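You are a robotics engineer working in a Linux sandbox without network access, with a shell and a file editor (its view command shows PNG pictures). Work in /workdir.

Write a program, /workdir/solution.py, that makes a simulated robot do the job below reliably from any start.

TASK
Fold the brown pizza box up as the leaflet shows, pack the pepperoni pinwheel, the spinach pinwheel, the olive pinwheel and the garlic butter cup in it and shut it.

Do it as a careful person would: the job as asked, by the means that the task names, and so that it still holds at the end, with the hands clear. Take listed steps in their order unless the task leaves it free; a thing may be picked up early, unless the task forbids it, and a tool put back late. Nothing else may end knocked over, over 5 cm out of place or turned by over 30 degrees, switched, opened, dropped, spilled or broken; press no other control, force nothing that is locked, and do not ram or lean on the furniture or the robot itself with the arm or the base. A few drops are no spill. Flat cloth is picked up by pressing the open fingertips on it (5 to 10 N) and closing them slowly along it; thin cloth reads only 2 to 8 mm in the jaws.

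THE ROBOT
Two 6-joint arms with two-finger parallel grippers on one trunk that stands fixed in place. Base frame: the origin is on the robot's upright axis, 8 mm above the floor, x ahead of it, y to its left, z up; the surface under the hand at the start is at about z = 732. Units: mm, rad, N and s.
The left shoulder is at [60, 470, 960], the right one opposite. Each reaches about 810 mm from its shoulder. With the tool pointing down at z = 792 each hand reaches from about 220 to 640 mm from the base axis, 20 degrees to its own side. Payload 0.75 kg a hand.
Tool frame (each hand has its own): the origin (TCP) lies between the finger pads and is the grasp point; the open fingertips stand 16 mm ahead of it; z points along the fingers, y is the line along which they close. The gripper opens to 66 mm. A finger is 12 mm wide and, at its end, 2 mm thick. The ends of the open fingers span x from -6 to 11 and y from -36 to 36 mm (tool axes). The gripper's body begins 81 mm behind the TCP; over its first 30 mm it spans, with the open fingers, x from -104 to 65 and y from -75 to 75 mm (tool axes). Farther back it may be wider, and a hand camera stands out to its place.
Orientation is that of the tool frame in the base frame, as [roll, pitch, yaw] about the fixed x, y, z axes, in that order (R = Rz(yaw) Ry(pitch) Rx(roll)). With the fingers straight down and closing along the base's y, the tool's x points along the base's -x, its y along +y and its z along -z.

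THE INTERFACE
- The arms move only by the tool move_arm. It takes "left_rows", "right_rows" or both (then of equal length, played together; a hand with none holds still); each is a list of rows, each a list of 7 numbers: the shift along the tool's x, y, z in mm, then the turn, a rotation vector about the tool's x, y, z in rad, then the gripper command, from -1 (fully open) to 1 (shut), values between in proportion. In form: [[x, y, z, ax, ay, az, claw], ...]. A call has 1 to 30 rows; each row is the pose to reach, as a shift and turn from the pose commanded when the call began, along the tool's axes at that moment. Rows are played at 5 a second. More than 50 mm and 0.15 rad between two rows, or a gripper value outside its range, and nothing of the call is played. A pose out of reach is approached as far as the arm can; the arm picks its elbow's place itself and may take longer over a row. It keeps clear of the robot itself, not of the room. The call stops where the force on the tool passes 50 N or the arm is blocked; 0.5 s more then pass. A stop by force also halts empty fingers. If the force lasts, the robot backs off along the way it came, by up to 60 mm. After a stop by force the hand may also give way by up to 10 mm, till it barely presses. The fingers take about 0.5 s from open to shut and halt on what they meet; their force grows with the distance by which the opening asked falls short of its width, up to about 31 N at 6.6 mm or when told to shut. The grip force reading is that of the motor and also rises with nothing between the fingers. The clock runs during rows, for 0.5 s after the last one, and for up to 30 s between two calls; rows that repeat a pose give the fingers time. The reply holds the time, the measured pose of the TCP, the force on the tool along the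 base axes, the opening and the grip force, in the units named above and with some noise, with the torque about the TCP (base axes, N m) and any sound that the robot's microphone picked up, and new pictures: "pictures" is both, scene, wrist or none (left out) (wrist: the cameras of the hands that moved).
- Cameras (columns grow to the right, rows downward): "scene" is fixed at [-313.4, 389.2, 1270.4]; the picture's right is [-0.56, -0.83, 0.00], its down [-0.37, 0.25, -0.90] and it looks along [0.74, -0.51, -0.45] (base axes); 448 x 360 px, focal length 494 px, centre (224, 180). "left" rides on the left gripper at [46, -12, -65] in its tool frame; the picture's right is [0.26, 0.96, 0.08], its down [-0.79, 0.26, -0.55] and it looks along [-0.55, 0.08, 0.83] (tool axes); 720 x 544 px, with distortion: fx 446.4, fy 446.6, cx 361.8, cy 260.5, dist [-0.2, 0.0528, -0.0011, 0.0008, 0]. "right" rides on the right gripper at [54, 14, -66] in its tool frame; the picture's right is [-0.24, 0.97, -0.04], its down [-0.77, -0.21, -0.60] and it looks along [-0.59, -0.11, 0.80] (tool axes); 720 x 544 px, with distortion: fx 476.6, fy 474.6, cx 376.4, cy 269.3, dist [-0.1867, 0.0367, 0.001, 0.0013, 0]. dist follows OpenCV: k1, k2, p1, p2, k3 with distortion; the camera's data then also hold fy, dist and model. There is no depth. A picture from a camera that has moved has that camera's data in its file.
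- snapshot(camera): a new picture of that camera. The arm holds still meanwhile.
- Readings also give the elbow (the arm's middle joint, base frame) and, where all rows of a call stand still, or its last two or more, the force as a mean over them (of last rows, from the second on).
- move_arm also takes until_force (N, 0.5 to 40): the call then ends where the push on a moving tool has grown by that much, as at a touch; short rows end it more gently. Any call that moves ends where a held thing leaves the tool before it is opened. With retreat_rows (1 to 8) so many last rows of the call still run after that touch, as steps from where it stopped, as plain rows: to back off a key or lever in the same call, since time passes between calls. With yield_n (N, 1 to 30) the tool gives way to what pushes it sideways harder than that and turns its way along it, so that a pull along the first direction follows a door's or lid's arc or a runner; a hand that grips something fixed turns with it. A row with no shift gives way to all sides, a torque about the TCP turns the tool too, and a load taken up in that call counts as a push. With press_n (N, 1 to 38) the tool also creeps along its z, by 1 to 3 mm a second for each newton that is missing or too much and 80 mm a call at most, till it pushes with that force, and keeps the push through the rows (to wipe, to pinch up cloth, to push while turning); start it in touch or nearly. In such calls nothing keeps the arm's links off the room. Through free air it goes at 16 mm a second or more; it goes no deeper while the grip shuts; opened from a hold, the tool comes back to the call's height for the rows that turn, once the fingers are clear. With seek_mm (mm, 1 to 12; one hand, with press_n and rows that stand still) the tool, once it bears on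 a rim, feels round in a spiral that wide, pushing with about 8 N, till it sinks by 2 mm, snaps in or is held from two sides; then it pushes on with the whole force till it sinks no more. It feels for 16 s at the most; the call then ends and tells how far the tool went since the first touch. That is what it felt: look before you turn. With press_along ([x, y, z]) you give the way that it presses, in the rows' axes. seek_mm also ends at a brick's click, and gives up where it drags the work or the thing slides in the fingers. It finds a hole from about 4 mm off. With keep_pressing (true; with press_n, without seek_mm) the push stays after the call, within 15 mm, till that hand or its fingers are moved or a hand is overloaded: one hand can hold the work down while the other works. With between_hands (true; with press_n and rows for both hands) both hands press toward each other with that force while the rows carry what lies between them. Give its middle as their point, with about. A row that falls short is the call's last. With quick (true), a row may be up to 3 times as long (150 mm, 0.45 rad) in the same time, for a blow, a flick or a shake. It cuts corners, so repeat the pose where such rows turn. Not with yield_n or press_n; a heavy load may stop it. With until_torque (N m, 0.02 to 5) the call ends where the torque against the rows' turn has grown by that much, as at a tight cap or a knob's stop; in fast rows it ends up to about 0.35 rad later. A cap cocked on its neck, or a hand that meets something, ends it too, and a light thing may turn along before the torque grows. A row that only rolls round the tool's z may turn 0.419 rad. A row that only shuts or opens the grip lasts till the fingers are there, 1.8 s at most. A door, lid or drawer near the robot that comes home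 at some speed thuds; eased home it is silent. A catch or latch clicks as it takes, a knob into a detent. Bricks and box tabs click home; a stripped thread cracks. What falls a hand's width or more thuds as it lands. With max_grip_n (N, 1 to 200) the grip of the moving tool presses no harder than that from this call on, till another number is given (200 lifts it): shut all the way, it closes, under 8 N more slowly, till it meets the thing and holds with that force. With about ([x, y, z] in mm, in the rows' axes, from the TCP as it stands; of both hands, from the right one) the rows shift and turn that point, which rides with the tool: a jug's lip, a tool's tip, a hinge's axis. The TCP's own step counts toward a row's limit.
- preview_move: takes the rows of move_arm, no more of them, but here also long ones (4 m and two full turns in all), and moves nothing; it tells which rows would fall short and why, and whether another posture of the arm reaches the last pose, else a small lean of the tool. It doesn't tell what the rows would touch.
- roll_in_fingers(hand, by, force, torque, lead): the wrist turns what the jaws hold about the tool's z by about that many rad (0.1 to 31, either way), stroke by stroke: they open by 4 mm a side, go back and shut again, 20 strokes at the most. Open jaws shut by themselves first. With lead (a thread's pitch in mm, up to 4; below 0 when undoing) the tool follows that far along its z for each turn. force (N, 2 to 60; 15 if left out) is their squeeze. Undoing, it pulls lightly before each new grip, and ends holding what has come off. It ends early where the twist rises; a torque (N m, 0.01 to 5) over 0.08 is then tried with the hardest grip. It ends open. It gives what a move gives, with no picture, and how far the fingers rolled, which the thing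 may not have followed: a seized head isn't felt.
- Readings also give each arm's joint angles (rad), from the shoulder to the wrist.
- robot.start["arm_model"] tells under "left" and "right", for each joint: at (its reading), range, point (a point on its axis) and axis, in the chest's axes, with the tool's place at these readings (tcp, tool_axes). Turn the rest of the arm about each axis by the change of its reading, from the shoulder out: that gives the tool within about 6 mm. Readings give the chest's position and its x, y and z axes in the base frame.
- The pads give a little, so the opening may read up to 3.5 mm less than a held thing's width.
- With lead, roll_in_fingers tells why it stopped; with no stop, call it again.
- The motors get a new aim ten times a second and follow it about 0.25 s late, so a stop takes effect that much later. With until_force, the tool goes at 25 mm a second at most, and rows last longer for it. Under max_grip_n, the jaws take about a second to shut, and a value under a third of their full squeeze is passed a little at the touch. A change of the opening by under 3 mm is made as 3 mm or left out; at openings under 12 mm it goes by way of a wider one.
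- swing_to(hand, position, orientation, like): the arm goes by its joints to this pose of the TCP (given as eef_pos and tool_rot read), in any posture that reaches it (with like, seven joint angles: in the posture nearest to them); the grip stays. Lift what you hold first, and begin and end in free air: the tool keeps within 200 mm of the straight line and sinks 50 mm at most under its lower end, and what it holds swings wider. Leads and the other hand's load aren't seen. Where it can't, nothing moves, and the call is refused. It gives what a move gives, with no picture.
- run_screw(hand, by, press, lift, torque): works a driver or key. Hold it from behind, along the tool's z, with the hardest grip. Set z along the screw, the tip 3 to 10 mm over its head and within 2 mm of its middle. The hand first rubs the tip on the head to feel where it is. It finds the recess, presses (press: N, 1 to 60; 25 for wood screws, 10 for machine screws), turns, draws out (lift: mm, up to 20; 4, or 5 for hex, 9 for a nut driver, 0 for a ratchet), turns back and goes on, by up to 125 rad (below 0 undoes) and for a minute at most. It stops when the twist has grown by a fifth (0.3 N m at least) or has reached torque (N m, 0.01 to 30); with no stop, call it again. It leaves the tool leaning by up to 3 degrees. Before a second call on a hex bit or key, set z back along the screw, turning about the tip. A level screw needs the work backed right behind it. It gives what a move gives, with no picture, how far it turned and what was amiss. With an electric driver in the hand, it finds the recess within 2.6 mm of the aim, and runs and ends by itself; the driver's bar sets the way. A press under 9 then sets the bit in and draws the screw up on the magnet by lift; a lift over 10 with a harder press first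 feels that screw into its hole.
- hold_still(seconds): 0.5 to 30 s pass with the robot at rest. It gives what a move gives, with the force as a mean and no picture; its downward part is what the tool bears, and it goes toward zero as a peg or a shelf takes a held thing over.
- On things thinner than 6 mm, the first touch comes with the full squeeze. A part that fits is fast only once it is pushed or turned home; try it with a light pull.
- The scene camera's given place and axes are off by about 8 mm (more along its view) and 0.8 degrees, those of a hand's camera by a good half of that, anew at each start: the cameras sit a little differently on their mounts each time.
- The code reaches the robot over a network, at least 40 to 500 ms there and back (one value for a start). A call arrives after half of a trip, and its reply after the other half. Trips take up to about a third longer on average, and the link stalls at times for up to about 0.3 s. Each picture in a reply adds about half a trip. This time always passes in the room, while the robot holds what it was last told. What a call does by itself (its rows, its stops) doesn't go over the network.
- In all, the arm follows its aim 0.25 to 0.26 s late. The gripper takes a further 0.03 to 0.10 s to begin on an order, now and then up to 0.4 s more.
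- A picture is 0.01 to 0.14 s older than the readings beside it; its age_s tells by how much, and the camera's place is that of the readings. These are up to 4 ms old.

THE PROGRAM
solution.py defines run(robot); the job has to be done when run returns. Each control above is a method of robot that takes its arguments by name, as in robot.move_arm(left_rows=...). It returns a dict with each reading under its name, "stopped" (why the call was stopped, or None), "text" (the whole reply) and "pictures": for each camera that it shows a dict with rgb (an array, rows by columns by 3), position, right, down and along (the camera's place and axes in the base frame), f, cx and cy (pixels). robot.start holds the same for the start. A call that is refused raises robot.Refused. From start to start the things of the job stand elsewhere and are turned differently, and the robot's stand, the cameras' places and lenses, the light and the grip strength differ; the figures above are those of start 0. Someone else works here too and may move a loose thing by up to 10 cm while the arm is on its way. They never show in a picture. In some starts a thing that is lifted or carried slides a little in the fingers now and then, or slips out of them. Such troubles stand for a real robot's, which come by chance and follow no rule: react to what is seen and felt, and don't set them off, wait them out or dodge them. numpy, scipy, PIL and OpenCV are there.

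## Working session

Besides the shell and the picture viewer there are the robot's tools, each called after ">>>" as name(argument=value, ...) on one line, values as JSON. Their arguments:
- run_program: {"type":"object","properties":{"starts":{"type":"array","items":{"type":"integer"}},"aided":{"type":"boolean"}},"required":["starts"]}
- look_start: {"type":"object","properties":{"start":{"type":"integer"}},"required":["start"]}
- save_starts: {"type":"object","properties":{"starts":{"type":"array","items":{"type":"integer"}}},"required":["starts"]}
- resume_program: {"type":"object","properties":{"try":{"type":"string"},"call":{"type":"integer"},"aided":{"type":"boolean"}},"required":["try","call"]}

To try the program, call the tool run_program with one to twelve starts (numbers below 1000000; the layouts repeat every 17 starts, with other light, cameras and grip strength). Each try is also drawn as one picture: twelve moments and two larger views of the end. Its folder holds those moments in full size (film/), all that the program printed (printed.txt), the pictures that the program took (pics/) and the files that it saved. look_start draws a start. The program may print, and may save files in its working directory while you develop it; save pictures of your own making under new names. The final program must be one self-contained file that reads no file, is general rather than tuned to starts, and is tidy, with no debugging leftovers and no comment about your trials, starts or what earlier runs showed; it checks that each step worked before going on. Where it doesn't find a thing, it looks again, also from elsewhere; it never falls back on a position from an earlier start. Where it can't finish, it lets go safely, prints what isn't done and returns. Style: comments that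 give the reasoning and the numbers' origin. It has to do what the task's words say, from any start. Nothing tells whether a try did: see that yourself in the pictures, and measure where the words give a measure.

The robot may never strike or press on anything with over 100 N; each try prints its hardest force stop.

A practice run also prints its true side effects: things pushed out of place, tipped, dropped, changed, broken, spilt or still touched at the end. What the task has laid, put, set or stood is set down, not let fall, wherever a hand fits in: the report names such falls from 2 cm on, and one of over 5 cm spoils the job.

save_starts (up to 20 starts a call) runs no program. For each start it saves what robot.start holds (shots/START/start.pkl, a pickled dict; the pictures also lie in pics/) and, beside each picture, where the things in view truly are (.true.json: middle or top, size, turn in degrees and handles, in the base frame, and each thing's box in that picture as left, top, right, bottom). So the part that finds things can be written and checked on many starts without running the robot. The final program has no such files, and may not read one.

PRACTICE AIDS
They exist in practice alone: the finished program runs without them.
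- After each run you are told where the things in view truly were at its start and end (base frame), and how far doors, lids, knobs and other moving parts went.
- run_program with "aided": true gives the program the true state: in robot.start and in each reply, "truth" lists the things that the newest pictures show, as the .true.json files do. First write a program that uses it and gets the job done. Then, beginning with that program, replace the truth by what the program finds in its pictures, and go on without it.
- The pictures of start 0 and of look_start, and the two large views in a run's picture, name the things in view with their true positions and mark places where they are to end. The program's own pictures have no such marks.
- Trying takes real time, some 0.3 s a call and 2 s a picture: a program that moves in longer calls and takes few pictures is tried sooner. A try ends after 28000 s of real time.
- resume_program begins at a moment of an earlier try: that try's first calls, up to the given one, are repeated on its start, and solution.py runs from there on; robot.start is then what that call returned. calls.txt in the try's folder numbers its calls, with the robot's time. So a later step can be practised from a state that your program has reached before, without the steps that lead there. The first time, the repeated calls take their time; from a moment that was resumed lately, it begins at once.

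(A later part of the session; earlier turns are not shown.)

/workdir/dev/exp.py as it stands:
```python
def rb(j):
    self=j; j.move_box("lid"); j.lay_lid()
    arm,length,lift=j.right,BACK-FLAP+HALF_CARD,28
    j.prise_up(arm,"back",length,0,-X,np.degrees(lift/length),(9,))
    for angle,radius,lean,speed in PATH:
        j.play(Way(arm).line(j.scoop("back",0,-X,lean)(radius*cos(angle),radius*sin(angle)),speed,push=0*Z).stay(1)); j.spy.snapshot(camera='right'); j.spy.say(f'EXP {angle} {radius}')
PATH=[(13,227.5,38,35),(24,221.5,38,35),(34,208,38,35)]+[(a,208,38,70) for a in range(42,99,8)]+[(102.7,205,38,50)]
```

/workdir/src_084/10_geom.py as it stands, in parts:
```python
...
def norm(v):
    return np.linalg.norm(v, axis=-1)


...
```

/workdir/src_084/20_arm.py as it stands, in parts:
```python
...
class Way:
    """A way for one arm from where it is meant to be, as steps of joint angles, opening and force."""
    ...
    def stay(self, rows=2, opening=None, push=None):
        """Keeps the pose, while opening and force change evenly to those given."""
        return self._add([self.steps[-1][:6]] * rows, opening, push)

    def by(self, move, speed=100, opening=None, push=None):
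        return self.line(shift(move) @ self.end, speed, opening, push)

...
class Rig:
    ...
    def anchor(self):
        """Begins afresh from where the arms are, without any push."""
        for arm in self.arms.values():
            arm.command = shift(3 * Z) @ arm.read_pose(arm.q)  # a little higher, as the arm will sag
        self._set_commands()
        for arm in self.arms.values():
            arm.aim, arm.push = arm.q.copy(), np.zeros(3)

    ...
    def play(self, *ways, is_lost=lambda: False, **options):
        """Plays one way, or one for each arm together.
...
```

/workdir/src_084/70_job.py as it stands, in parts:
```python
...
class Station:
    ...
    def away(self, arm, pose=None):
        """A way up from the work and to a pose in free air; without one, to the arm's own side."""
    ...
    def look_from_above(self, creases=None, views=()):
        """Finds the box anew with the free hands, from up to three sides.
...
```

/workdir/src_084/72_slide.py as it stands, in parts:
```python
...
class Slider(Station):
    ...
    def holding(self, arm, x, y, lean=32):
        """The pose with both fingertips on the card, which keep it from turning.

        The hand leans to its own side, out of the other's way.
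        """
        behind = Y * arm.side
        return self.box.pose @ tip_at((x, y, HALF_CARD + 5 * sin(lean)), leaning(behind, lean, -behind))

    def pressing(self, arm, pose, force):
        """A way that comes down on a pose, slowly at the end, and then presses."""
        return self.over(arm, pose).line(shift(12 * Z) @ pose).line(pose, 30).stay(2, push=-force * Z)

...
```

>>> run_program(starts=[200,201,202,203,204,205,206,207])

```text
start 200: the program ran to its end; ended at 2189 s after 766 calls; force stops 0; side effects: none; picture: runs/085_start200/film.png
truly, at the start (base frame, mm): brown pizza box middle [363.0, -160.0, 741.0], turned 168.0 degrees; pepperoni pinwheel middle [622.0, 97.0, 750.0], turned -43.0 degrees; brown pizza box inside top [363.0, -162.0, 743.0], turned 168.0 degrees; spinach pinwheel middle [399.0, 116.0, 750.0], turned -44.0 degrees; olive pinwheel middle [508.0, 143.0, 750.0], turned 52.0 degrees; garlic butter cup middle [587.0, 10.0, 750.0], turned 171.0 degrees; brown pizza box inner wall middle [399.0, 16.0, 741.0], turned to 0.0 degrees (shut 90.0, open 0.0); brown pizza box wall top middle [394.0, -12.0, 741.0], turned to -0.0 degrees (shut 90.0, open 0.0); brown pizza box right front ear middle [273.0, -16.0, 741.0], turned to -0.0 degrees (shut 90.0, open 0.0); brown pizza box front wall middle [388.0, -40.0, 741.0], turned to -0.0 degrees (shut 90.0, open 0.0); brown pizza box back wall middle [339.0, -280.0, 741.0], turned to -0.0 degrees (shut 90.0, open 0.0); brown pizza box left side middle [478.0, -183.0, 741.0], turned to 0.0 degrees (shut 90.0, open 0.0); brown pizza box right side middle [248.0, -136.0, 741.0], turned to 0.0 degrees (shut 90.0, open 0.0); brown pizza box left back ear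 middle [453.0, -303.0, 741.0], turned to 0.0 degrees (shut 90.0, open 0.0); brown pizza box right back ear middle [224.0, -256.0, 741.0], turned to 0.0 degrees (shut 90.0, open 0.0); brown pizza box left front ear middle [503.0, -63.0, 741.0], turned to -0.0 degrees (shut 90.0, open 0.0)
truly, at the end (base frame, mm): brown pizza box middle [377.0, 64.0, 741.0], turned -180.0 degrees; brown pizza box wall top middle [376.0, 157.0, 792.0], turned to 92.2 degrees (shut 90.0, open 0.0); brown pizza box front wall middle [376.0, 161.0, 767.0], turned to 89.5 degrees (shut 90.0, open 0.0); brown pizza box lid flap middle [376.0, 149.0, 773.0], turned to 88.1 degrees (shut 90.0, open 0.0); brown pizza box inner wall middle [376.0, 153.0, 767.0], turned to 87.0 degrees (shut 90.0, open 0.0); brown pizza box lid middle [377.0, 57.0, 793.0], turned to 91.5 degrees (shut 90.0, open 0.0); brown pizza box right lid wing middle [290.0, 60.0, 773.0], turned to 91.4 degrees (shut 90.0, open 0.0); brown pizza box right side middle [285.0, 63.0, 767.0], turned to 89.6 degrees (shut 90.0, open 0.0); brown pizza box left lid wing middle [463.0, 61.0, 773.0], turned to 91.8 degrees (shut 90.0, open 0.0); brown pizza box left side middle [469.0, 64.0, 767.0], turned to 89.6 degrees (shut 90.0, open 0.0); brown pizza box back wall middle [377.0, -34.0, 767.0], turned to 87.8 degrees (shut 90.0, open 0.0); pizza box leaflet middle [706.0, -319.0, 872.0], turned -101.0 degrees
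truly, parts that move: brown pizza box inner wall turns from 90 (shut) to 0 (open) degrees: 0 at the start, -0.1 to 110.4 on the way, 87 at the end; brown pizza box wall top turns from 90 (shut) to 0 (open) degrees: -0 at the start, -0.1 to 97.7 on the way, 92.2 at the end; brown pizza box right front ear turns from 90 (shut) to 0 (open) degrees: -0 at the start, -25.1 to 151.5 on the way, 89.6 at the end; brown pizza box front wall turns from 90 (shut) to 0 (open) degrees: -0 at the start, -0 to 91.1 on the way, 89.5 at the end; brown pizza box back wall turns from 90 (shut) to 0 (open) degrees: -0 at the start, -0 to 90.7 on the way, 87.8 at the end; brown pizza box left side turns from 90 (shut) to 0 (open) degrees: 0 at the start, 0 to 140.7 on the way, 89.6 at the end; brown pizza box right side turns from 90 (shut) to 0 (open) degrees: 0 at the start, 0 to 145.2 on the way, 89.6 at the end; brown pizza box left back ear turns from 90 (shut) to 0 (open) degrees: 0 at the start, -12.5 to 159.5 on the way, 92.8 at the end
The box is folded, packed and shut.

start 201: the program ran to its end; ended at 2338 s after 801 calls; force stops 0; side effects: none; picture: runs/085_start201/film.png
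truly, at the start (base frame, mm): brown pizza box middle [431.0, -347.0, 746.0], turned -179.0 degrees; pepperoni pinwheel middle [553.0, -27.0, 754.0], turned 121.0 degrees; brown pizza box inside top [431.0, -349.0, 747.0], turned -179.0 degrees; spinach pinwheel middle [377.0, -7.0, 754.0], turned 100.0 degrees; olive pinwheel middle [568.0, -145.0, 754.0], turned -20.0 degrees; garlic butter cup middle [299.0, -93.0, 756.0], turned 71.0 degrees; brown pizza box right side middle [314.0, -349.0, 746.0], turned to 0.0 degrees (shut 90.0, open 0.0); brown pizza box right front ear middle [311.0, -227.0, 746.0], turned to -0.0 degrees (shut 90.0, open 0.0); brown pizza box front wall middle [428.0, -225.0, 746.0], turned to -0.0 degrees (shut 90.0, open 0.0); brown pizza box wall top middle [427.0, -196.0, 746.0], turned to -0.0 degrees (shut 90.0, open 0.0); brown pizza box inner wall middle [427.0, -167.0, 746.0], turned to 0.0 degrees (shut 90.0, open 0.0); brown pizza box right back ear middle [316.0, -471.0, 746.0], turned to 0.0 degrees (shut 90.0, open 0.0); brown pizza box back wall middle [433.0, -469.0, 746.0], turned to -0.0 degrees (shut 90.0, open 0.0); brown pizza box left side middle [548.0, -344.0, 746.0], turned to 0.0 degrees (shut 90.0, open 0.0); brown pizza box left front ear middle [545.0, -222.0, 746.0], turned to -0.0 degrees (shut 90.0, open 0.0); brown pizza box left back ear middle [550.0, -466.0, 746.0], turned to 0.0 degrees (shut 90.0, open 0.0)
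truly, at the end (base frame, mm): brown pizza box middle [384.0, 70.0, 746.0], turned 180.0 degrees; brown pizza box wall top middle [384.0, 164.0, 797.0], turned to 93.6 degrees (shut 90.0, open 0.0); brown pizza box front wall middle [384.0, 167.0, 772.0], turned to 89.5 degrees (shut 90.0, open 0.0); brown pizza box lid flap middle [384.0, 155.0, 781.0], turned to 88.5 degrees (shut 90.0, open 0.0); brown pizza box inner wall middle [384.0, 160.0, 771.0], turned to 85.5 degrees (shut 90.0, open 0.0); brown pizza box lid middle [384.0, 63.0, 799.0], turned to 90.9 degrees (shut 90.0, open 0.0); brown pizza box right lid wing middle [296.0, 67.0, 779.0], turned to 88.2 degrees (shut 90.0, open 0.0); brown pizza box right side middle [292.0, 70.0, 772.0], turned to 89.7 degrees (shut 90.0, open 0.0); brown pizza box left lid wing middle [470.0, 67.0, 779.0], turned to 92.3 degrees (shut 90.0, open 0.0); brown pizza box left side middle [476.0, 70.0, 772.0], turned to 89.6 degrees (shut 90.0, open 0.0); brown pizza box back wall middle [384.0, -28.0, 772.0], turned to 87.5 degrees (shut 90.0, open 0.0); pizza box leaflet middle [677.0, -409.0, 877.0], turned -87.0 degrees
truly, parts that move: brown pizza box right side turns from 90 (shut) to 0 (open) degrees: 0 at the start, 0 to 141.6 on the way, 89.7 at the end; brown pizza box right front ear turns from 90 (shut) to 0 (open) degrees: -0 at the start, -14.6 to 149.2 on the way, 89.6 at the end; brown pizza box front wall turns from 90 (shut) to 0 (open) degrees: -0 at the start, -0 to 91.6 on the way, 89.5 at the end; brown pizza box wall top turns from 90 (shut) to 0 (open) degrees: -0 at the start, -0.1 to 97.4 on the way, 93.6 at the end; brown pizza box inner wall turns from 90 (shut) to 0 (open) degrees: 0 at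 the start, 0 to 109.1 on the way, 85.5 at the end; brown pizza box right back ear turns from 90 (shut) to 0 (open) degrees: 0 at the start, -14.5 to 162.4 on the way, 90.2 at the end; brown pizza box back wall turns from 90 (shut) to 0 (open) degrees: -0 at the start, -0 to 90.7 on the way, 87.5 at the end; brown pizza box left side turns from 90 (shut) to 0 (open) degrees: 0 at the start, 0 to 140.8 on the way, 89.6 at the end
The box is folded, packed and shut.

start 202: the program ran to its end; ended at 2196 s after 782 calls; force stops 0; side effects: none; picture: runs/085_start202/film.png
truly, at the start (base frame, mm): brown pizza box middle [348.0, -289.0, 734.0], turned 164.0 degrees; pepperoni pinwheel middle [554.0, 44.0, 742.0], turned 82.0 degrees; brown pizza box inside top [347.0, -290.0, 736.0], turned 164.0 degrees; spinach pinwheel middle [430.0, 63.0, 742.0], turned 151.0 degrees; olive pinwheel middle [469.0, -36.0, 742.0], turned 133.0 degrees; garlic butter cup middle [325.0, 100.0, 744.0], turned 145.0 degrees; brown pizza box left side middle [460.0, -321.0, 734.0], turned to 0.0 degrees (shut 90.0, open 0.0); brown pizza box front wall middle [381.0, -171.0, 734.0], turned to -0.0 degrees (shut 90.0, open 0.0); brown pizza box back wall middle [314.0, -406.0, 734.0], turned to -0.0 degrees (shut 90.0, open 0.0); brown pizza box right side middle [235.0, -256.0, 734.0], turned to 0.0 degrees (shut 90.0, open 0.0); brown pizza box inner wall middle [397.0, -116.0, 734.0], turned to 0.0 degrees (shut 90.0, open 0.0); brown pizza box wall top middle [389.0, -144.0, 734.0], turned to -0.0 degrees (shut 90.0, open 0.0); brown pizza box left front ear middle [494.0, -203.0, 734.0], turned to -0.0 degrees (shut 90.0, open 0.0); brown pizza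 box left back ear middle [426.0, -438.0, 734.0], turned to 0.0 degrees (shut 90.0, open 0.0); brown pizza box right front ear middle [269.0, -139.0, 734.0], turned to -0.0 degrees (shut 90.0, open 0.0); brown pizza box right back ear middle [201.0, -373.0, 734.0], turned to 0.0 degrees (shut 90.0, open 0.0)
truly, at the end (base frame, mm): brown pizza box middle [389.0, 78.0, 734.0], turned 180.0 degrees; brown pizza box wall top middle [390.0, 172.0, 785.0], turned to 90.9 degrees (shut 90.0, open 0.0); brown pizza box front wall middle [390.0, 175.0, 760.0], turned to 89.4 degrees (shut 90.0, open 0.0); brown pizza box inner wall middle [390.0, 168.0, 760.0], turned to 88.3 degrees (shut 90.0, open 0.0); brown pizza box lid flap middle [390.0, 165.0, 758.0], turned to 88.8 degrees (shut 90.0, open 0.0); brown pizza box lid middle [389.0, 74.0, 782.0], turned to 91.5 degrees (shut 90.0, open 0.0); brown pizza box right lid wing middle [301.0, 77.0, 762.0], turned to 88.0 degrees (shut 90.0, open 0.0); brown pizza box right side middle [297.0, 79.0, 760.0], turned to 89.6 degrees (shut 90.0, open 0.0); brown pizza box left lid wing middle [476.0, 76.0, 762.0], turned to 91.2 degrees (shut 90.0, open 0.0); brown pizza box left side middle [481.0, 78.0, 760.0], turned to 89.6 degrees (shut 90.0, open 0.0); brown pizza box back wall middle [388.0, -18.0, 760.0], turned to 90.5 degrees (shut 90.0, open 0.0); pizza box leaflet middle [734.0, -409.0, 866.0], turned -107.0 degrees
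truly, parts that move: brown pizza box left side turns from 90 (shut) to 0 (open) degrees: 0 at the start, 0 to 141.5 on the way, 89.6 at the end; brown pizza box front wall turns from 90 (shut) to 0 (open) degrees: -0 at the start, -0.1 to 91.4 on the way, 89.4 at the end; brown pizza box back wall turns from 90 (shut) to 0 (open) degrees: -0 at the start, -0.1 to 90.7 on the way, 90.5 at the end; brown pizza box right side turns from 90 (shut) to 0 (open) degrees: 0 at the start, 0 to 143.3 on the way, 89.6 at the end; brown pizza box inner wall turns from 90 (shut) to 0 (open) degrees: 0 at the start, 0 to 108.6 on the way, 88.3 at the end; brown pizza box wall top turns from 90 (shut) to 0 (open) degrees: -0 at the start, -0.1 to 97.4 on the way, 90.9 at the end; brown pizza box left front ear turns from 90 (shut) to 0 (open) degrees: -0 at the start, -14.4 to 148.6 on the way, 89.6 at the end; brown pizza box left back ear turns from 90 (shut) to 0 (open) degrees: 0 at the start, -14.4 to 159.4 on the way, 94.2 at the end
The box is folded, packed and shut.

start 203: the program ran to its end; ended at 1915 s after 752 calls; force stops 0; side effects: none; picture: runs/085_start203/film.png
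truly, at the start (base frame, mm): brown pizza box middle [320.0, -168.0, 750.0], turned -178.0 degrees; pepperoni pinwheel middle [511.0, 148.0, 759.0], turned -9.0 degrees; brown pizza box inside top [320.0, -170.0, 751.0], turned -178.0 degrees; spinach pinwheel middle [319.0, 66.0, 759.0], turned -29.0 degrees; olive pinwheel middle [441.0, 13.0, 759.0], turned -143.0 degrees; garlic butter cup middle [423.0, 157.0, 759.0], turned 50.0 degrees; brown pizza box front wall middle [316.0, -46.0, 750.0], turned to -0.0 degrees (shut 90.0, open 0.0); brown pizza box wall top middle [315.0, -17.0, 750.0], turned to -0.0 degrees (shut 90.0, open 0.0); brown pizza box inner wall middle [314.0, 12.0, 750.0], turned to 0.0 degrees (shut 90.0, open 0.0); brown pizza box left side middle [437.0, -164.0, 750.0], turned to 0.0 degrees (shut 90.0, open 0.0); brown pizza box left front ear middle [433.0, -41.0, 750.0], turned to -0.0 degrees (shut 90.0, open 0.0); brown pizza box back wall middle [325.0, -290.0, 750.0], turned to -0.0 degrees (shut 90.0, open 0.0); brown pizza box left back ear middle [442.0, -285.0, 750.0], turned to 0.0 degrees (shut 90.0, open 0.0); brown pizza box right back ear middle [208.0, -294.0, 750.0], turned to 0.0 degrees (shut 90.0, open 0.0); pizza box leaflet middle [616.0, -278.0, 881.0], turned -95.0 degrees; brown pizza box lid middle [329.0, -407.0, 750.0], turned to 0.0 degrees (shut 90.0, open 0.0)
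truly, at the end (base frame, mm): brown pizza box middle [376.0, 71.0, 750.0], turned 179.0 degrees; brown pizza box wall top middle [377.0, 164.0, 801.0], turned to 91.8 degrees (shut 90.0, open 0.0); brown pizza box front wall middle [377.0, 168.0, 776.0], turned to 89.4 degrees (shut 90.0, open 0.0); brown pizza box lid flap middle [377.0, 156.0, 783.0], turned to 88.0 degrees (shut 90.0, open 0.0); brown pizza box inner wall middle [377.0, 161.0, 776.0], turned to 87.4 degrees (shut 90.0, open 0.0); brown pizza box lid middle [376.0, 64.0, 802.0], turned to 91.5 degrees (shut 90.0, open 0.0); pizza box leaflet middle [624.0, -276.0, 881.0], turned -94.0 degrees; brown pizza box right lid wing middle [291.0, 69.0, 782.0], turned to 94.8 degrees (shut 90.0, open 0.0); brown pizza box right side middle [284.0, 72.0, 776.0], turned to 89.5 degrees (shut 90.0, open 0.0); brown pizza box left lid wing middle [462.0, 66.0, 782.0], turned to 92.5 degrees (shut 90.0, open 0.0); brown pizza box left side middle [468.0, 70.0, 776.0], turned to 89.5 degrees (shut 90.0, open 0.0); brown pizza box back wall middle [375.0, -27.0, 776.0], turned to 87.5 degrees (shut 90.0, open 0.0)
truly, parts that move: brown pizza box front wall turns from 90 (shut) to 0 (open) degrees: -0 at the start, -0 to 90.6 on the way, 89.4 at the end; brown pizza box wall top turns from 90 (shut) to 0 (open) degrees: -0 at the start, -0.1 to 97.3 on the way, 91.8 at the end; brown pizza box inner wall turns from 90 (shut) to 0 (open) degrees: 0 at the start, 0 to 109.2 on the way, 87.4 at the end; brown pizza box left side turns from 90 (shut) to 0 (open) degrees: 0 at the start, 0 to 146.9 on the way, 89.5 at the end; brown pizza box left front ear turns from 90 (shut) to 0 (open) degrees: -0 at the start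, -28.1 to 147.7 on the way, 89.6 at the end; brown pizza box back wall turns from 90 (shut) to 0 (open) degrees: -0 at the start, -0 to 90.5 on the way, 87.5 at the end; brown pizza box left back ear turns from 90 (shut) to 0 (open) degrees: 0 at the start, -28 to 158.2 on the way, 90.5 at the end; brown pizza box right back ear turns from 90 (shut) to 0 (open) degrees: 0 at the start, -22.9 to 159.6 on the way, 90.5 at the end
The box is folded, packed and shut.

start 204: the program ran to its end; ended at 1894 s after 733 calls; force stops 0; side effects: none; picture: runs/085_start204/film.png
truly, at the start (base frame, mm): brown pizza box middle [339.0, -142.0, 733.0], turned 172.0 degrees; pepperoni pinwheel middle [563.0, 156.0, 742.0], turned 90.0 degrees; brown pizza box inside top [338.0, -143.0, 735.0], turned 172.0 degrees; spinach pinwheel middle [252.0, 210.0, 742.0], turned 18.0 degrees; olive pinwheel middle [236.0, 105.0, 742.0], turned 31.0 degrees; garlic butter cup middle [390.0, 123.0, 743.0], turned -80.0 degrees; brown pizza box left side middle [455.0, -158.0, 733.0], turned to 0.0 degrees (shut 90.0, open 0.0); brown pizza box back wall middle [321.0, -263.0, 733.0], turned to -0.0 degrees (shut 90.0, open 0.0); brown pizza box left back ear middle [437.0, -279.0, 733.0], turned to 0.0 degrees (shut 90.0, open 0.0); brown pizza box front wall middle [356.0, -21.0, 733.0], turned to -0.0 degrees (shut 90.0, open 0.0); brown pizza box left front ear middle [472.0, -37.0, 733.0], turned to -0.0 degrees (shut 90.0, open 0.0); brown pizza box wall top middle [360.0, 8.0, 733.0], turned to -0.0 degrees (shut 90.0, open 0.0); brown pizza box right side middle [223.0, -125.0, 733.0], turned to 0.0 degrees (shut 90.0, open 0.0); brown pizza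 box inner wall middle [364.0, 36.0, 733.0], turned to 0.0 degrees (shut 90.0, open 0.0); brown pizza box right back ear middle [206.0, -246.0, 733.0], turned to 0.0 degrees (shut 90.0, open 0.0); brown pizza box right front ear middle [240.0, -4.0, 733.0], turned to -0.0 degrees (shut 90.0, open 0.0)
truly, at the end (base frame, mm): brown pizza box middle [385.0, 69.0, 733.0], turned -179.0 degrees; brown pizza box wall top middle [384.0, 163.0, 784.0], turned to 92.8 degrees (shut 90.0, open 0.0); brown pizza box front wall middle [384.0, 166.0, 759.0], turned to 89.5 degrees (shut 90.0, open 0.0); brown pizza box lid flap middle [384.0, 154.0, 767.0], turned to 88.1 degrees (shut 90.0, open 0.0); brown pizza box inner wall middle [384.0, 159.0, 759.0], turned to 86.4 degrees (shut 90.0, open 0.0); brown pizza box lid middle [385.0, 62.0, 786.0], turned to 91.4 degrees (shut 90.0, open 0.0); brown pizza box right lid wing middle [297.0, 64.0, 766.0], turned to 87.9 degrees (shut 90.0, open 0.0); brown pizza box right side middle [293.0, 68.0, 759.0], turned to 89.5 degrees (shut 90.0, open 0.0); brown pizza box left lid wing middle [472.0, 67.0, 766.0], turned to 91.5 degrees (shut 90.0, open 0.0); brown pizza box left side middle [477.0, 70.0, 759.0], turned to 89.5 degrees (shut 90.0, open 0.0); brown pizza box back wall middle [386.0, -29.0, 759.0], turned to 87.4 degrees (shut 90.0, open 0.0)
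truly, parts that move: brown pizza box left side turns from 90 (shut) to 0 (open) degrees: 0 at the start, 0 to 140 on the way, 89.5 at the end; brown pizza box back wall turns from 90 (shut) to 0 (open) degrees: -0 at the start, -0 to 90.5 on the way, 87.4 at the end; brown pizza box left back ear turns from 90 (shut) to 0 (open) degrees: 0 at the start, -11.2 to 157.8 on the way, 89.4 at the end; brown pizza box front wall turns from 90 (shut) to 0 (open) degrees: -0 at the start, -0 to 91.5 on the way, 89.5 at the end; brown pizza box left front ear turns from 90 (shut) to 0 (open) degrees: -0 at the start, -11.2 to 147.4 on the way, 89.6 at the end; brown pizza box wall top turns from 90 (shut) to 0 (open) degrees: -0 at the start, -0.1 to 97.4 on the way, 92.8 at the end; brown pizza box right side turns from 90 (shut) to 0 (open) degrees: 0 at the start, 0 to 142.9 on the way, 89.5 at the end; brown pizza box inner wall turns from 90 (shut) to 0 (open) degrees: 0 at the start, 0 to 108.4 on the way, 86.4 at the end
The box is folded, packed and shut.

start 205: the program ran to its end; ended at 2095 s after 780 calls; force stops 0; side effects: none; picture: runs/085_start205/film.png
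truly, at the start (base frame, mm): brown pizza box middle [345.0, -270.0, 751.0], turned 179.0 degrees; pepperoni pinwheel middle [613.0, -96.0, 760.0], turned 67.0 degrees; brown pizza box inside top [345.0, -272.0, 753.0], turned 179.0 degrees; spinach pinwheel middle [459.0, 129.0, 760.0], turned -42.0 degrees; olive pinwheel middle [411.0, -7.0, 760.0], turned -5.0 degrees; garlic butter cup middle [283.0, -8.0, 760.0], turned 86.0 degrees; brown pizza box left back ear middle [459.0, -394.0, 751.0], turned to 0.0 degrees (shut 90.0, open 0.0); brown pizza box back wall middle [342.0, -392.0, 751.0], turned to -0.0 degrees (shut 90.0, open 0.0); brown pizza box left side middle [462.0, -272.0, 751.0], turned to 0.0 degrees (shut 90.0, open 0.0); brown pizza box inner wall middle [348.0, -91.0, 751.0], turned to 0.0 degrees (shut 90.0, open 0.0); brown pizza box wall top middle [348.0, -119.0, 751.0], turned to -0.0 degrees (shut 90.0, open 0.0); brown pizza box left lid wing middle [447.0, -515.0, 751.0], turned to 0.0 degrees (shut 90.0, open 0.0); brown pizza box lid middle [340.0, -509.0, 751.0], turned to 0.0 degrees (shut 90.0, open 0.0); brown pizza box front wall middle [347.0, -148.0, 751.0], turned to -0.0 degrees (shut 90.0, open 0.0); pizza box leaflet middle [711.0, -353.0, 883.0], turned -92.0 degrees; brown pizza box left front ear middle [464.0, -150.0, 751.0], turned to -0.0 degrees (shut 90.0, open 0.0)
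truly, at the end (base frame, mm): brown pizza box wall top middle [387.0, 160.0, 802.0], turned to 91.5 degrees (shut 90.0, open 0.0); brown pizza box front wall middle [387.0, 163.0, 777.0], turned to 89.4 degrees (shut 90.0, open 0.0); brown pizza box right front ear middle [324.0, 159.0, 777.0], turned to 89.6 degrees (shut 90.0, open 0.0); brown pizza box inner wall middle [387.0, 156.0, 777.0], turned to 87.7 degrees (shut 90.0, open 0.0); brown pizza box lid flap middle [387.0, 153.0, 775.0], turned to 88.6 degrees (shut 90.0, open 0.0); brown pizza box lid middle [388.0, 62.0, 799.0], turned to 91.7 degrees (shut 90.0, open 0.0); brown pizza box right lid wing middle [301.0, 63.0, 779.0], turned to 90.6 degrees (shut 90.0, open 0.0); brown pizza box right side middle [296.0, 65.0, 777.0], turned to 89.6 degrees (shut 90.0, open 0.0); brown pizza box left lid wing middle [475.0, 65.0, 779.0], turned to 90.4 degrees (shut 90.0, open 0.0); brown pizza box left side middle [479.0, 67.0, 777.0], turned to 89.6 degrees (shut 90.0, open 0.0); brown pizza box back wall middle [389.0, -30.0, 777.0], turned to 90.4 degrees (shut 90.0, open 0.0); pizza box leaflet middle [711.0, -353.0, 883.0], turned -92.0 degrees
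truly, parts that move: brown pizza box left back ear turns from 90 (shut) to 0 (open) degrees: 0 at the start, -14.9 to 158 on the way, 94.2 at the end; brown pizza box back wall turns from 90 (shut) to 0 (open) degrees: -0 at the start, -0 to 90.7 on the way, 90.4 at the end; brown pizza box left side turns from 90 (shut) to 0 (open) degrees: 0 at the start, 0 to 141.8 on the way, 89.6 at the end; brown pizza box inner wall turns from 90 (shut) to 0 (open) degrees: 0 at the start, 0 to 108.7 on the way, 87.7 at the end; brown pizza box wall top turns from 90 (shut) to 0 (open) degrees: -0 at the start, -0.2 to 97.5 on the way, 91.5 at the end; brown pizza box left lid wing turns from 90 (shut) to 0 (open) degrees: 0 at the start, 0 to 151.6 on the way, 90.4 at the end; brown pizza box lid turns from 90 (shut) to 0 (open) degrees: 0 at the start, 0 to 91.7 on the way, 91.7 at the end; brown pizza box front wall turns from 90 (shut) to 0 (open) degrees: -0 at the start, -0 to 90.9 on the way, 89.4 at the end
The box is folded, packed and shut.

start 206: the program ran to its end; ended at 2054 s after 749 calls; force stops 0; side effects: none; picture: runs/085_start206/film.png
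truly, at the start (base frame, mm): brown pizza box middle [401.0, -199.0, 733.0], turned -171.0 degrees; pepperoni pinwheel middle [393.0, 88.0, 742.0], turned 67.0 degrees; brown pizza box inside top [401.0, -201.0, 735.0], turned -171.0 degrees; spinach pinwheel middle [531.0, 28.0, 742.0], turned -34.0 degrees; olive pinwheel middle [521.0, 147.0, 742.0], turned -123.0 degrees; garlic butter cup middle [300.0, 163.0, 742.0], turned -142.0 degrees; brown pizza box right side middle [285.0, -217.0, 733.0], turned to 0.0 degrees (shut 90.0, open 0.0); brown pizza box front wall middle [382.0, -78.0, 733.0], turned to -0.0 degrees (shut 90.0, open 0.0); brown pizza box right front ear middle [266.0, -96.0, 733.0], turned to -0.0 degrees (shut 90.0, open 0.0); brown pizza box wall top middle [377.0, -50.0, 733.0], turned to -0.0 degrees (shut 90.0, open 0.0); brown pizza box back wall middle [420.0, -320.0, 733.0], turned to -0.0 degrees (shut 90.0, open 0.0); brown pizza box left side middle [517.0, -180.0, 733.0], turned to 0.0 degrees (shut 90.0, open 0.0); brown pizza box right back ear middle [305.0, -338.0, 733.0], turned to 0.0 degrees (shut 90.0, open 0.0); brown pizza box inner wall middle [373.0, -22.0, 733.0], turned to 0.0 degrees (shut 90.0, open 0.0); brown pizza box left front ear middle [497.0, -59.0, 733.0], turned to -0.0 degrees (shut 90.0, open 0.0); brown pizza box left back ear middle [536.0, -301.0, 733.0], turned to 0.0 degrees (shut 90.0, open 0.0)
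truly, at the end (base frame, mm): brown pizza box middle [383.0, 62.0, 733.0], turned 178.0 degrees; brown pizza box wall top middle [387.0, 155.0, 784.0], turned to 93.8 degrees (shut 90.0, open 0.0); brown pizza box front wall middle [387.0, 159.0, 759.0], turned to 89.5 degrees (shut 90.0, open 0.0); brown pizza box inner wall middle [387.0, 152.0, 759.0], turned to 85.3 degrees (shut 90.0, open 0.0); brown pizza box lid flap middle [386.0, 147.0, 757.0], turned to 86.4 degrees (shut 90.0, open 0.0); brown pizza box lid middle [383.0, 56.0, 781.0], turned to 93.5 degrees (shut 90.0, open 0.0); brown pizza box right side middle [292.0, 65.0, 759.0], turned to 89.6 degrees (shut 90.0, open 0.0); brown pizza box right lid wing middle [296.0, 62.0, 761.0], turned to 90.3 degrees (shut 90.0, open 0.0); brown pizza box left lid wing middle [469.0, 55.0, 761.0], turned to 93.7 degrees (shut 90.0, open 0.0); brown pizza box left side middle [475.0, 59.0, 759.0], turned to 89.7 degrees (shut 90.0, open 0.0); brown pizza box back wall middle [380.0, -35.0, 759.0], turned to 88.6 degrees (shut 90.0, open 0.0); pizza box leaflet middle [749.0, -165.0, 864.0], turned -85.0 degrees
truly, parts that move: brown pizza box right side turns from 90 (shut) to 0 (open) degrees: 0 at the start, 0 to 144.1 on the way, 89.6 at the end; brown pizza box front wall turns from 90 (shut) to 0 (open) degrees: -0 at the start, -0 to 90.6 on the way, 89.5 at the end; brown pizza box right front ear turns from 90 (shut) to 0 (open) degrees: -0 at the start, -22.2 to 148.7 on the way, 89.6 at the end; brown pizza box wall top turns from 90 (shut) to 0 (open) degrees: -0 at the start, -0.2 to 97.6 on the way, 93.8 at the end; brown pizza box back wall turns from 90 (shut) to 0 (open) degrees: -0 at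 the start, -0.1 to 90.6 on the way, 88.6 at the end; brown pizza box left side turns from 90 (shut) to 0 (open) degrees: 0 at the start, 0 to 144.3 on the way, 89.7 at the end; brown pizza box right back ear turns from 90 (shut) to 0 (open) degrees: 0 at the start, -22.1 to 160.1 on the way, 90 at the end; brown pizza box inner wall turns from 90 (shut) to 0 (open) degrees: 0 at the start, -0.1 to 107.5 on the way, 85.3 at the end
The box is folded, packed and shut.

start 207: the program ran to its end; ended at 364 s after 131 calls; force stops 3, the hardest at 58 N; side effects: none; picture: runs/085_start207/film.png
truly, at the start (base frame, mm): brown pizza box middle [360.0, -194.0, 741.0], turned 173.0 degrees; pepperoni pinwheel middle [554.0, -16.0, 750.0], turned 12.0 degrees; brown pizza box inside top [360.0, -196.0, 743.0], turned 173.0 degrees; spinach pinwheel middle [535.0, 82.0, 750.0], turned -54.0 degrees; olive pinwheel middle [447.0, 56.0, 750.0], turned -76.0 degrees; garlic butter cup middle [286.0, 87.0, 751.0], turned -168.0 degrees; brown pizza box left side middle [476.0, -209.0, 741.0], turned to 0.0 degrees (shut 90.0, open 0.0); brown pizza box back wall middle [345.0, -316.0, 741.0], turned to -0.0 degrees (shut 90.0, open 0.0); brown pizza box front wall middle [376.0, -73.0, 741.0], turned to -0.0 degrees (shut 90.0, open 0.0); brown pizza box right side middle [244.0, -179.0, 741.0], turned to 0.0 degrees (shut 90.0, open 0.0); brown pizza box wall top middle [379.0, -44.0, 741.0], turned to -0.0 degrees (shut 90.0, open 0.0); brown pizza box left back ear middle [461.0, -330.0, 741.0], turned to 0.0 degrees (shut 90.0, open 0.0); brown pizza box left front ear middle [492.0, -87.0, 741.0], turned to -0.0 degrees (shut 90.0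, open 0.0); brown pizza box right front ear middle [260.0, -58.0, 741.0], turned to -0.0 degrees (shut 90.0, open 0.0); brown pizza box inner wall middle [383.0, -16.0, 741.0], turned to 0.0 degrees (shut 90.0, open 0.0); pizza box leaflet middle [648.0, -302.0, 872.0], turned -87.0 degrees
truly, at the end (base frame, mm): brown pizza box middle [361.0, -188.0, 741.0], turned 173.0 degrees; brown pizza box inside top [361.0, -190.0, 743.0], turned 173.0 degrees; spinach pinwheel middle [417.0, 396.0, 750.0], turned -27.0 degrees; olive pinwheel middle [496.0, 398.0, 750.0], turned -38.0 degrees; garlic butter cup middle [570.0, 398.0, 751.0], turned -117.0 degrees; brown pizza box back wall middle [346.0, -310.0, 741.0], turned to -0.0 degrees (shut 90.0, open 0.0); brown pizza box lid middle [332.0, -426.0, 741.0], turned to 0.0 degrees (shut 90.0, open 0.0); brown pizza box left back ear middle [463.0, -324.0, 741.0], turned to 0.0 degrees (shut 90.0, open 0.0); brown pizza box right back ear middle [230.0, -295.0, 741.0], turned to 0.0 degrees (shut 90.0, open 0.0); brown pizza box left lid wing middle [438.0, -442.0, 741.0], turned to 0.1 degrees (shut 90.0, open 0.0); brown pizza box right lid wing middle [225.0, -416.0, 741.0], turned to 0.1 degrees (shut 90.0, open 0.0); brown pizza box left side middle [478.0, -203.0, 741.0], turned to 0.0 degrees (shut 90.0, open 0.0); brown pizza box right side middle [245.0, -174.0, 741.0], turned to 0.0 degrees (shut 90.0, open 0.0); brown pizza box lid flap middle [318.0, -537.0, 741.0], turned to 0.3 degrees (shut 90.0, open 0.0); pizza box leaflet middle [648.0, -302.0, 872.0], turned -87.0 degrees; brown pizza box front wall middle [376.0, -67.0, 741.0], turned to -0.0 degrees (shut 90.0, open 0.0)
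truly, parts that move: brown pizza box left side turns from 90 (shut) to 0 (open) degrees: 0 at the start, 0 to 0 on the way, 0 at the end; brown pizza box back wall turns from 90 (shut) to 0 (open) degrees: -0 at the start, -0 to -0 on the way, -0 at the end; brown pizza box front wall turns from 90 (shut) to 0 (open) degrees: -0 at the start, -0 to -0 on the way, -0 at the end; brown pizza box right side turns from 90 (shut) to 0 (open) degrees: 0 at the start, 0 to 0 on the way, 0 at the end; brown pizza box wall top turns from 90 (shut) to 0 (open) degrees: -0 at the start, -0.1 to -0 on the way, -0.1 at the end; brown pizza box left back ear turns from 90 (shut) to 0 (open) degrees: 0 at the start, 0 to 0 on the way, 0 at the end; brown pizza box left front ear turns from 90 (shut) to 0 (open) degrees: -0 at the start, -0 to -0 on the way, 0 at the end; brown pizza box right front ear turns from 90 (shut) to 0 (open) degrees: -0 at the start, -0 to -0 on the way, 0 at the end
Stopped: stopped in row 9 (right hand): the force on the tool passed its limit at 58 N (the readings are from after the stop); the commanded pose is now the measured one. Not done: bringing the blank between the hands, folding the far side, folding the near side, folding the far front ear, folding the near front ear, folding the far back ear, folding the near back ear, raising the front wall, rolling the inner wall over, folding up the back wall, folding the far wing, folding the near wing, folding in the flap, raising the lid, packing the food, shutting the lid.
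```

View /workdir/runs/085_start207/film.png

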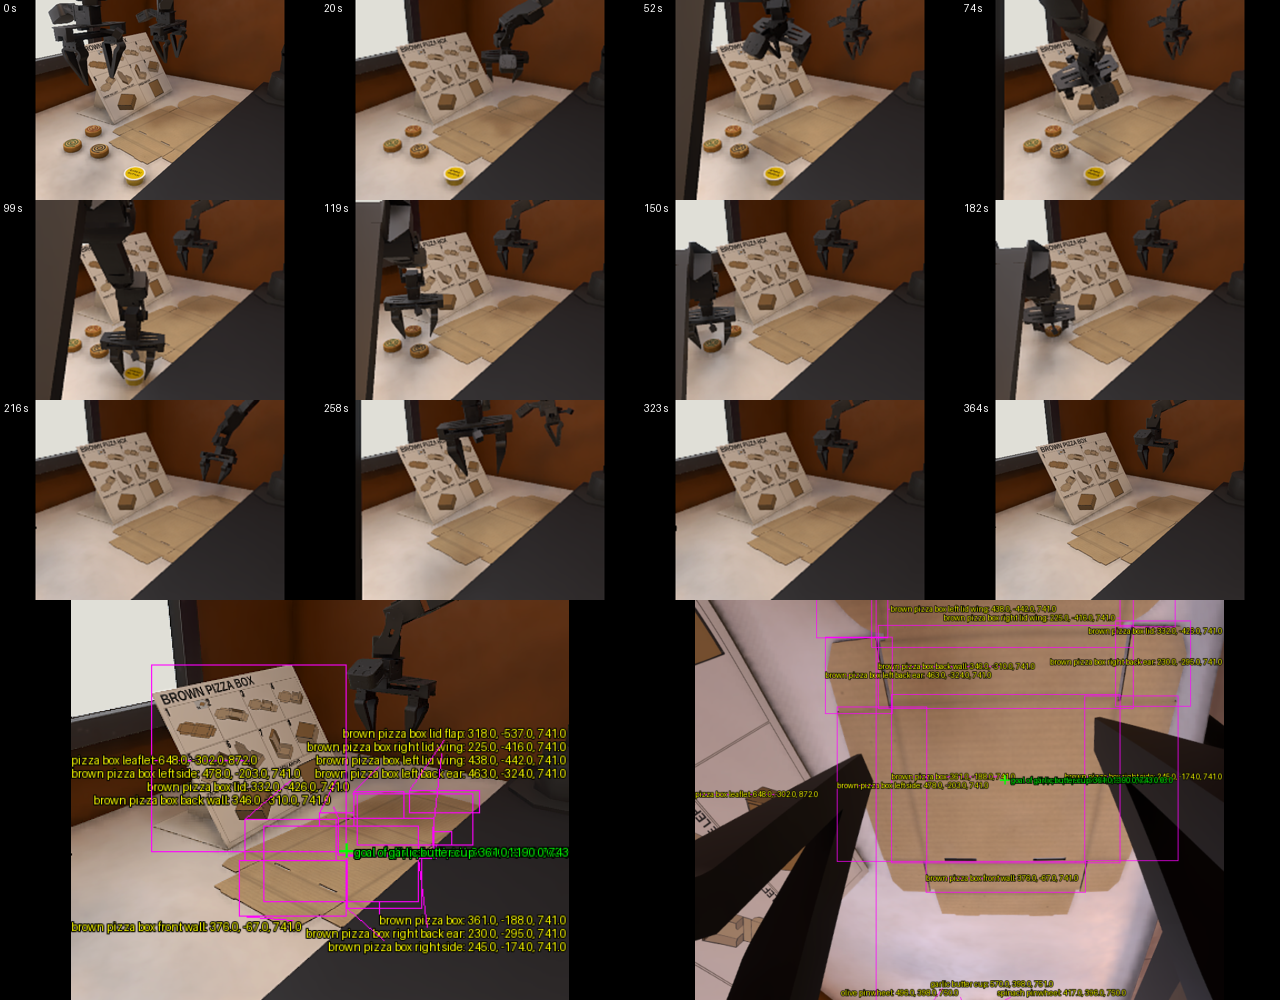

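```bash
cd /workdir; tail -42 runs/085_start207/calls.txt | cut -c1-200; ls runs/085_start207 runs/085_start207/pics | tail -20
```

```text
90 234.2 s move_arm
91 236.7 s move_arm
92 243.7 s move_arm
93 247.6 s move_arm
94 253.3 s move_arm
95 253.8 s snapshot
96 258.1 s move_arm
97 258.5 s snapshot
98 265.0 s move_arm
99 271.9 s move_arm
100 273.2 s move_arm
101 277.6 s move_arm
102 278.0 s snapshot
103 278.6 s snapshot
104 282.6 s move_arm
105 285.1 s move_arm
106 286.4 s swing_to
107 287.5 s swing_to
108 289.1 s move_arm
109 291.8 s move_arm
110 294.4 s move_arm
111 301.4 s move_arm
112 305.7 s move_arm
113 311.4 s move_arm
114 311.8 s snapshot
115 316.1 s move_arm
116 316.6 s snapshot
117 323.1 s move_arm
118 330.0 s move_arm
119 331.3 s move_arm
120 335.6 s move_arm
121 336.0 s snapshot
122 336.6 s snapshot
123 340.6 s move_arm
124 343.2 s move_arm
125 344.3 s swing_to
126 345.5 s swing_to
127 347.1 s move_arm
128 349.8 s move_arm
129 352.3 s move_arm
130 359.3 s move_arm
131 363.6 s move_arm
109_left.json
109_left.png
110_right.json
110_right.png
123_left.json
123_left.png
126_right.json
126_right.png
132_left.json
132_left.png
133_right.json
133_right.png
146_left.json
146_left.png
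148_right.json
148_right.png
154_left.json
154_left.png
155_right.json
155_right.png
```

```bash
cd /workdir && ./mk begin-centre -n
```

```text
(no output)
```

>>> run_program(starts=[207], aided=true)

```text
start 207: the program ran to its end; ended at 239 s after 96 calls; force stops 1, the hardest at 56 N; side effects: side order lid is still touched; picture: runs/086_start207/film.png
truly, at the start (base frame, mm): brown pizza box middle [360.0, -194.0, 741.0], turned 173.0 degrees; pepperoni pinwheel middle [554.0, -16.0, 750.0], turned 12.0 degrees; brown pizza box inside top [360.0, -196.0, 743.0], turned 173.0 degrees; spinach pinwheel middle [535.0, 82.0, 750.0], turned -54.0 degrees; olive pinwheel middle [447.0, 56.0, 750.0], turned -76.0 degrees; garlic butter cup middle [286.0, 87.0, 751.0], turned -168.0 degrees; brown pizza box left side middle [476.0, -209.0, 741.0], turned to 0.0 degrees (shut 90.0, open 0.0); brown pizza box back wall middle [345.0, -316.0, 741.0], turned to -0.0 degrees (shut 90.0, open 0.0); brown pizza box front wall middle [376.0, -73.0, 741.0], turned to -0.0 degrees (shut 90.0, open 0.0); brown pizza box right side middle [244.0, -179.0, 741.0], turned to 0.0 degrees (shut 90.0, open 0.0); brown pizza box wall top middle [379.0, -44.0, 741.0], turned to -0.0 degrees (shut 90.0, open 0.0); brown pizza box left back ear middle [461.0, -330.0, 741.0], turned to 0.0 degrees (shut 90.0, open 0.0); brown pizza box left front ear middle [492.0, -87.0, 741.0], turned to -0.0 degrees (shut 90.0, open 0.0); brown pizza box right front ear middle [260.0, -58.0, 741.0], turned to -0.0 degrees (shut 90.0, open 0.0); brown pizza box inner wall middle [383.0, -16.0, 741.0], turned to 0.0 degrees (shut 90.0, open 0.0); pizza box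 leaflet middle [648.0, -302.0, 872.0], turned -87.0 degrees
truly, at the end (base frame, mm): brown pizza box middle [362.0, -189.0, 741.0], turned 173.0 degrees; brown pizza box inside top [361.0, -191.0, 743.0], turned 173.0 degrees; brown pizza box inner wall middle [384.0, -11.0, 741.0], turned to 0.1 degrees (shut 90.0, open 0.0); brown pizza box wall top middle [380.0, -39.0, 741.0], turned to -0.1 degrees (shut 90.0, open 0.0); brown pizza box lid middle [332.0, -426.0, 741.0], turned to 0.0 degrees (shut 90.0, open 0.0); brown pizza box front wall middle [377.0, -68.0, 741.0], turned to 0.0 degrees (shut 90.0, open 0.0); brown pizza box lid flap middle [319.0, -538.0, 741.0], turned to 0.2 degrees (shut 90.0, open 0.0); brown pizza box left lid wing middle [438.0, -443.0, 741.0], turned to 0.1 degrees (shut 90.0, open 0.0); brown pizza box right front ear middle [260.0, -53.0, 741.0], turned to 0.0 degrees (shut 90.0, open 0.0); brown pizza box right lid wing middle [226.0, -417.0, 741.0], turned to 0.1 degrees (shut 90.0, open 0.0); brown pizza box left front ear middle [493.0, -82.0, 741.0], turned to 0.0 degrees (shut 90.0, open 0.0); brown pizza box back wall middle [347.0, -310.0, 741.0], turned to -0.0 degrees (shut 90.0, open 0.0); brown pizza box left back ear middle [463.0, -324.0, 741.0], turned to 0.0 degrees (shut 90.0, open 0.0); brown pizza box right back ear middle [231.0, -295.0, 741.0], turned to 0.0 degrees (shut 90.0, open 0.0); brown pizza box right side middle [245.0, -175.0, 741.0], turned to 0.0 degrees (shut 90.0, open 0.0); brown pizza box left side middle [478.0, -203.0, 741.0], turned to 0.0 degrees (shut 90.0, open 0.0)
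truly, parts that move: brown pizza box left side turns from 90 (shut) to 0 (open) degrees: 0 at the start, 0 to 0 on the way, 0 at the end; brown pizza box back wall turns from 90 (shut) to 0 (open) degrees: -0 at the start, -0 to -0 on the way, -0 at the end; brown pizza box front wall turns from 90 (shut) to 0 (open) degrees: -0 at the start, -0 to -0 on the way, 0 at the end; brown pizza box right side turns from 90 (shut) to 0 (open) degrees: 0 at the start, 0 to 0 on the way, 0 at the end; brown pizza box wall top turns from 90 (shut) to 0 (open) degrees: -0 at the start, -0.1 to -0 on the way, -0.1 at the end; brown pizza box left back ear turns from 90 (shut) to 0 (open) degrees: 0 at the start, 0 to 0 on the way, 0 at the end; brown pizza box left front ear turns from 90 (shut) to 0 (open) degrees: -0 at the start, -0 to -0 on the way, 0 at the end; brown pizza box right front ear turns from 90 (shut) to 0 (open) degrees: -0 at the start, -0 to -0 on the way, 0 at the end
```

```bash
cd /workdir && grep SURVEY runs/086*/printed.txt; ./lg 086_start207 'STEP centre' 'CRASH' 260; cat sl; ./sl 081 | cut -c1-220
```

```text
SURVEY True [ 355.9 -194.2  742.7] [-4.3  0.1  1.7] [ -2.    1.4   1.6   8.4   9.5 -13.6] [ 22.5   3.6  -7.8 -46.5  25.9  13.5]
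STEP centre call 89
[91 228s] P move_box:1181 r[19 -260 98] d[0.9 -0 -0.1] F[1 0 4] g66.0/0.0 | 360 -194 741 yaw -7
[92 232s] P move_box:1181 l[-2 150 99] d[-2 -0.1 0.2] F[-5 8 1] g65.5/0.1
[94] L move_box:1182 n173 0.99 e[0.7 -0.3 0.4]
[95 237s] P slide:1154 l[-1 149 2] d[-1.1 -0.6 -2.3] F[-7 8 12] g65.2/0.1 r[13 -262 2] d[-2.1 -1.6 -1.2] F[-2 -1 13] g65.8/0.1
 # 96 ['stopped in row 9 (right hand): the force on the tool passed its limit at 56 N (the readings are from after the stop); the commanded pose is now the measured one']
[96 239s] P slide:1160 l[-5 168 8] d[21 -120.1 3.8] F[-6 7 2] g65.5/0.0 r[16 -253 3] d[-8.7 -133.8 -0.7] F[2 2 2] g66.0/0.1 | 362 -189 741 yaw -7
TROUBLE 96 stopped in row 9 (right hand): the force on the tool passed its limit at 56 N (the readings are from after the stop); the commanded pose is now the measured one [('attempt', 1862), ('centre_blank', 1828), ('move_box', 1184), ('slide', 1160), ('lplay
CRASH ~~~~~~~~~^^^^^^^^^^^^^^^^^^
#!/bin/bash
# ./sl run : where the box was after each slide (e = edge mode)
for d in runs/$1*; do echo -n "${d:5}: "; python3 - $d <<'P'
import re,sys
o=[];n=0;last=''
for l in open(sys.argv[1]+'/printed.txt'):
    if 'P slide' in l: n+=1; last=l
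    elif not l.startswith('   #'):
        if n:
            m=re.search(r'\| (\S+ \S+) \d+ yaw (\S+)',last); o.append(('e' if n==4 else '')+(f'({m[1]} {m[2]})' if m else '()')); n=0
        if l.startswith('STEP'): o.append(l.split()[1])
print(*o[2:-2])
P
done
081_start145: centre (353 -33 -2) (365 94 2) fside nside (413 20 -10) ffe (413 52 -6) (407 54 -5) (404 55 -5) nfe fbe e(362 -58 -4) nbe e(404 -56 0) front e(395 -16 -0) roll back e(367 124 -3) fwing nwing e(383 168 9) fl
081_start146: centre (377 -11 3) (367 100 3) fside nside (416 18 -11) ffe (412 55 -6) (407 55 -5) (405 55 -5) nfe fbe e(363 -58 -4) nbe e(404 -54 0) front e(398 -13 0) roll back e(367 122 -2) e(367 134 -3) fwing nwing e(
081_start148: centre (319 -219 2) e(337 -78 3) e(357 63 3) e(364 112 3) fside nside e(417 22 -11) ffe e(398 64 -2) nfe fbe e(363 -50 -3) nbe e(406 -48 2) front e(399 -7 1) roll back e(368 130 -2) fwing nwing e(384 177 10
081_start152: centre (338 -30 2) (355 106 2) fside nside (407 16 -11) ffe (389 57 -4) nfe fbe (356 -52 -4) nbe (396 -50 0) front (388 -10 0) roll back (360 127 -2) fwing nwing (378 171 8) flap (377 178 -0)
081_start153: centre (357 -14 -1) (367 98 3) fside nside (419 24 -9) ffe (415 59 -5) (401 57 -3) nfe fbe (378 -47 -2) (370 -50 -2) nbe (388 -49 3) (394 -49 3) (405 -51 2) front e(400 -12 1) roll back e(369 125 -1) fwing 
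081_start154: centre (346 -252 -1) e(344 -175 -0) e(357 -34 1) e(367 107 3) fside nside e(421 17 -11) ffe e(401 59 -3) nfe fbe e(367 -53 -3) nbe e(408 -52 1) front e(401 -11 0) roll back e(380 132 -3) e(367 136 -3) fwing
081_start155: centre (391 -93 8) (383 7 7) (373 77 5) (366 97 4) fside nside (408 28 -7) (414 21 -9) ffe (412 52 -6) (411 54 -6) (410 55 -5) e(399 55 -3) nfe fbe e(365 -55 -3) nbe e(405 -55 0) front e(400 -13 0) roll bac
081_start156: centre (372 -121 -6) e(375 20 -0) e(374 109 3) fside nside e(425 20 -11) ffe e(405 61 -2) nfe fbe e(373 -51 -2) nbe e(409 -49 2) front e(401 -5 1) roll back e(375 134 -2) fwing nwing e(387 175 10) flap e(39
```

```bash
cd /workdir && cat >> dev/exp.py <<'E'
def wedge(j):
    for lean in (20,0):
        a=j.right
        j.play(j.pressing(a,j.holding(a,18,-260,lean),8))
        for k in range(9):
            j.play(Way(a).by(5*Y,40).stay(2))
            if norm(np.array(j.rig.reply['right_force']))>38: break
        j.rig.anchor(); j.play(j.away(a)); j.look_from_above()
E
./mk wedge 086_207 clear -n
```

```text
resume runs/086_start207 89
```

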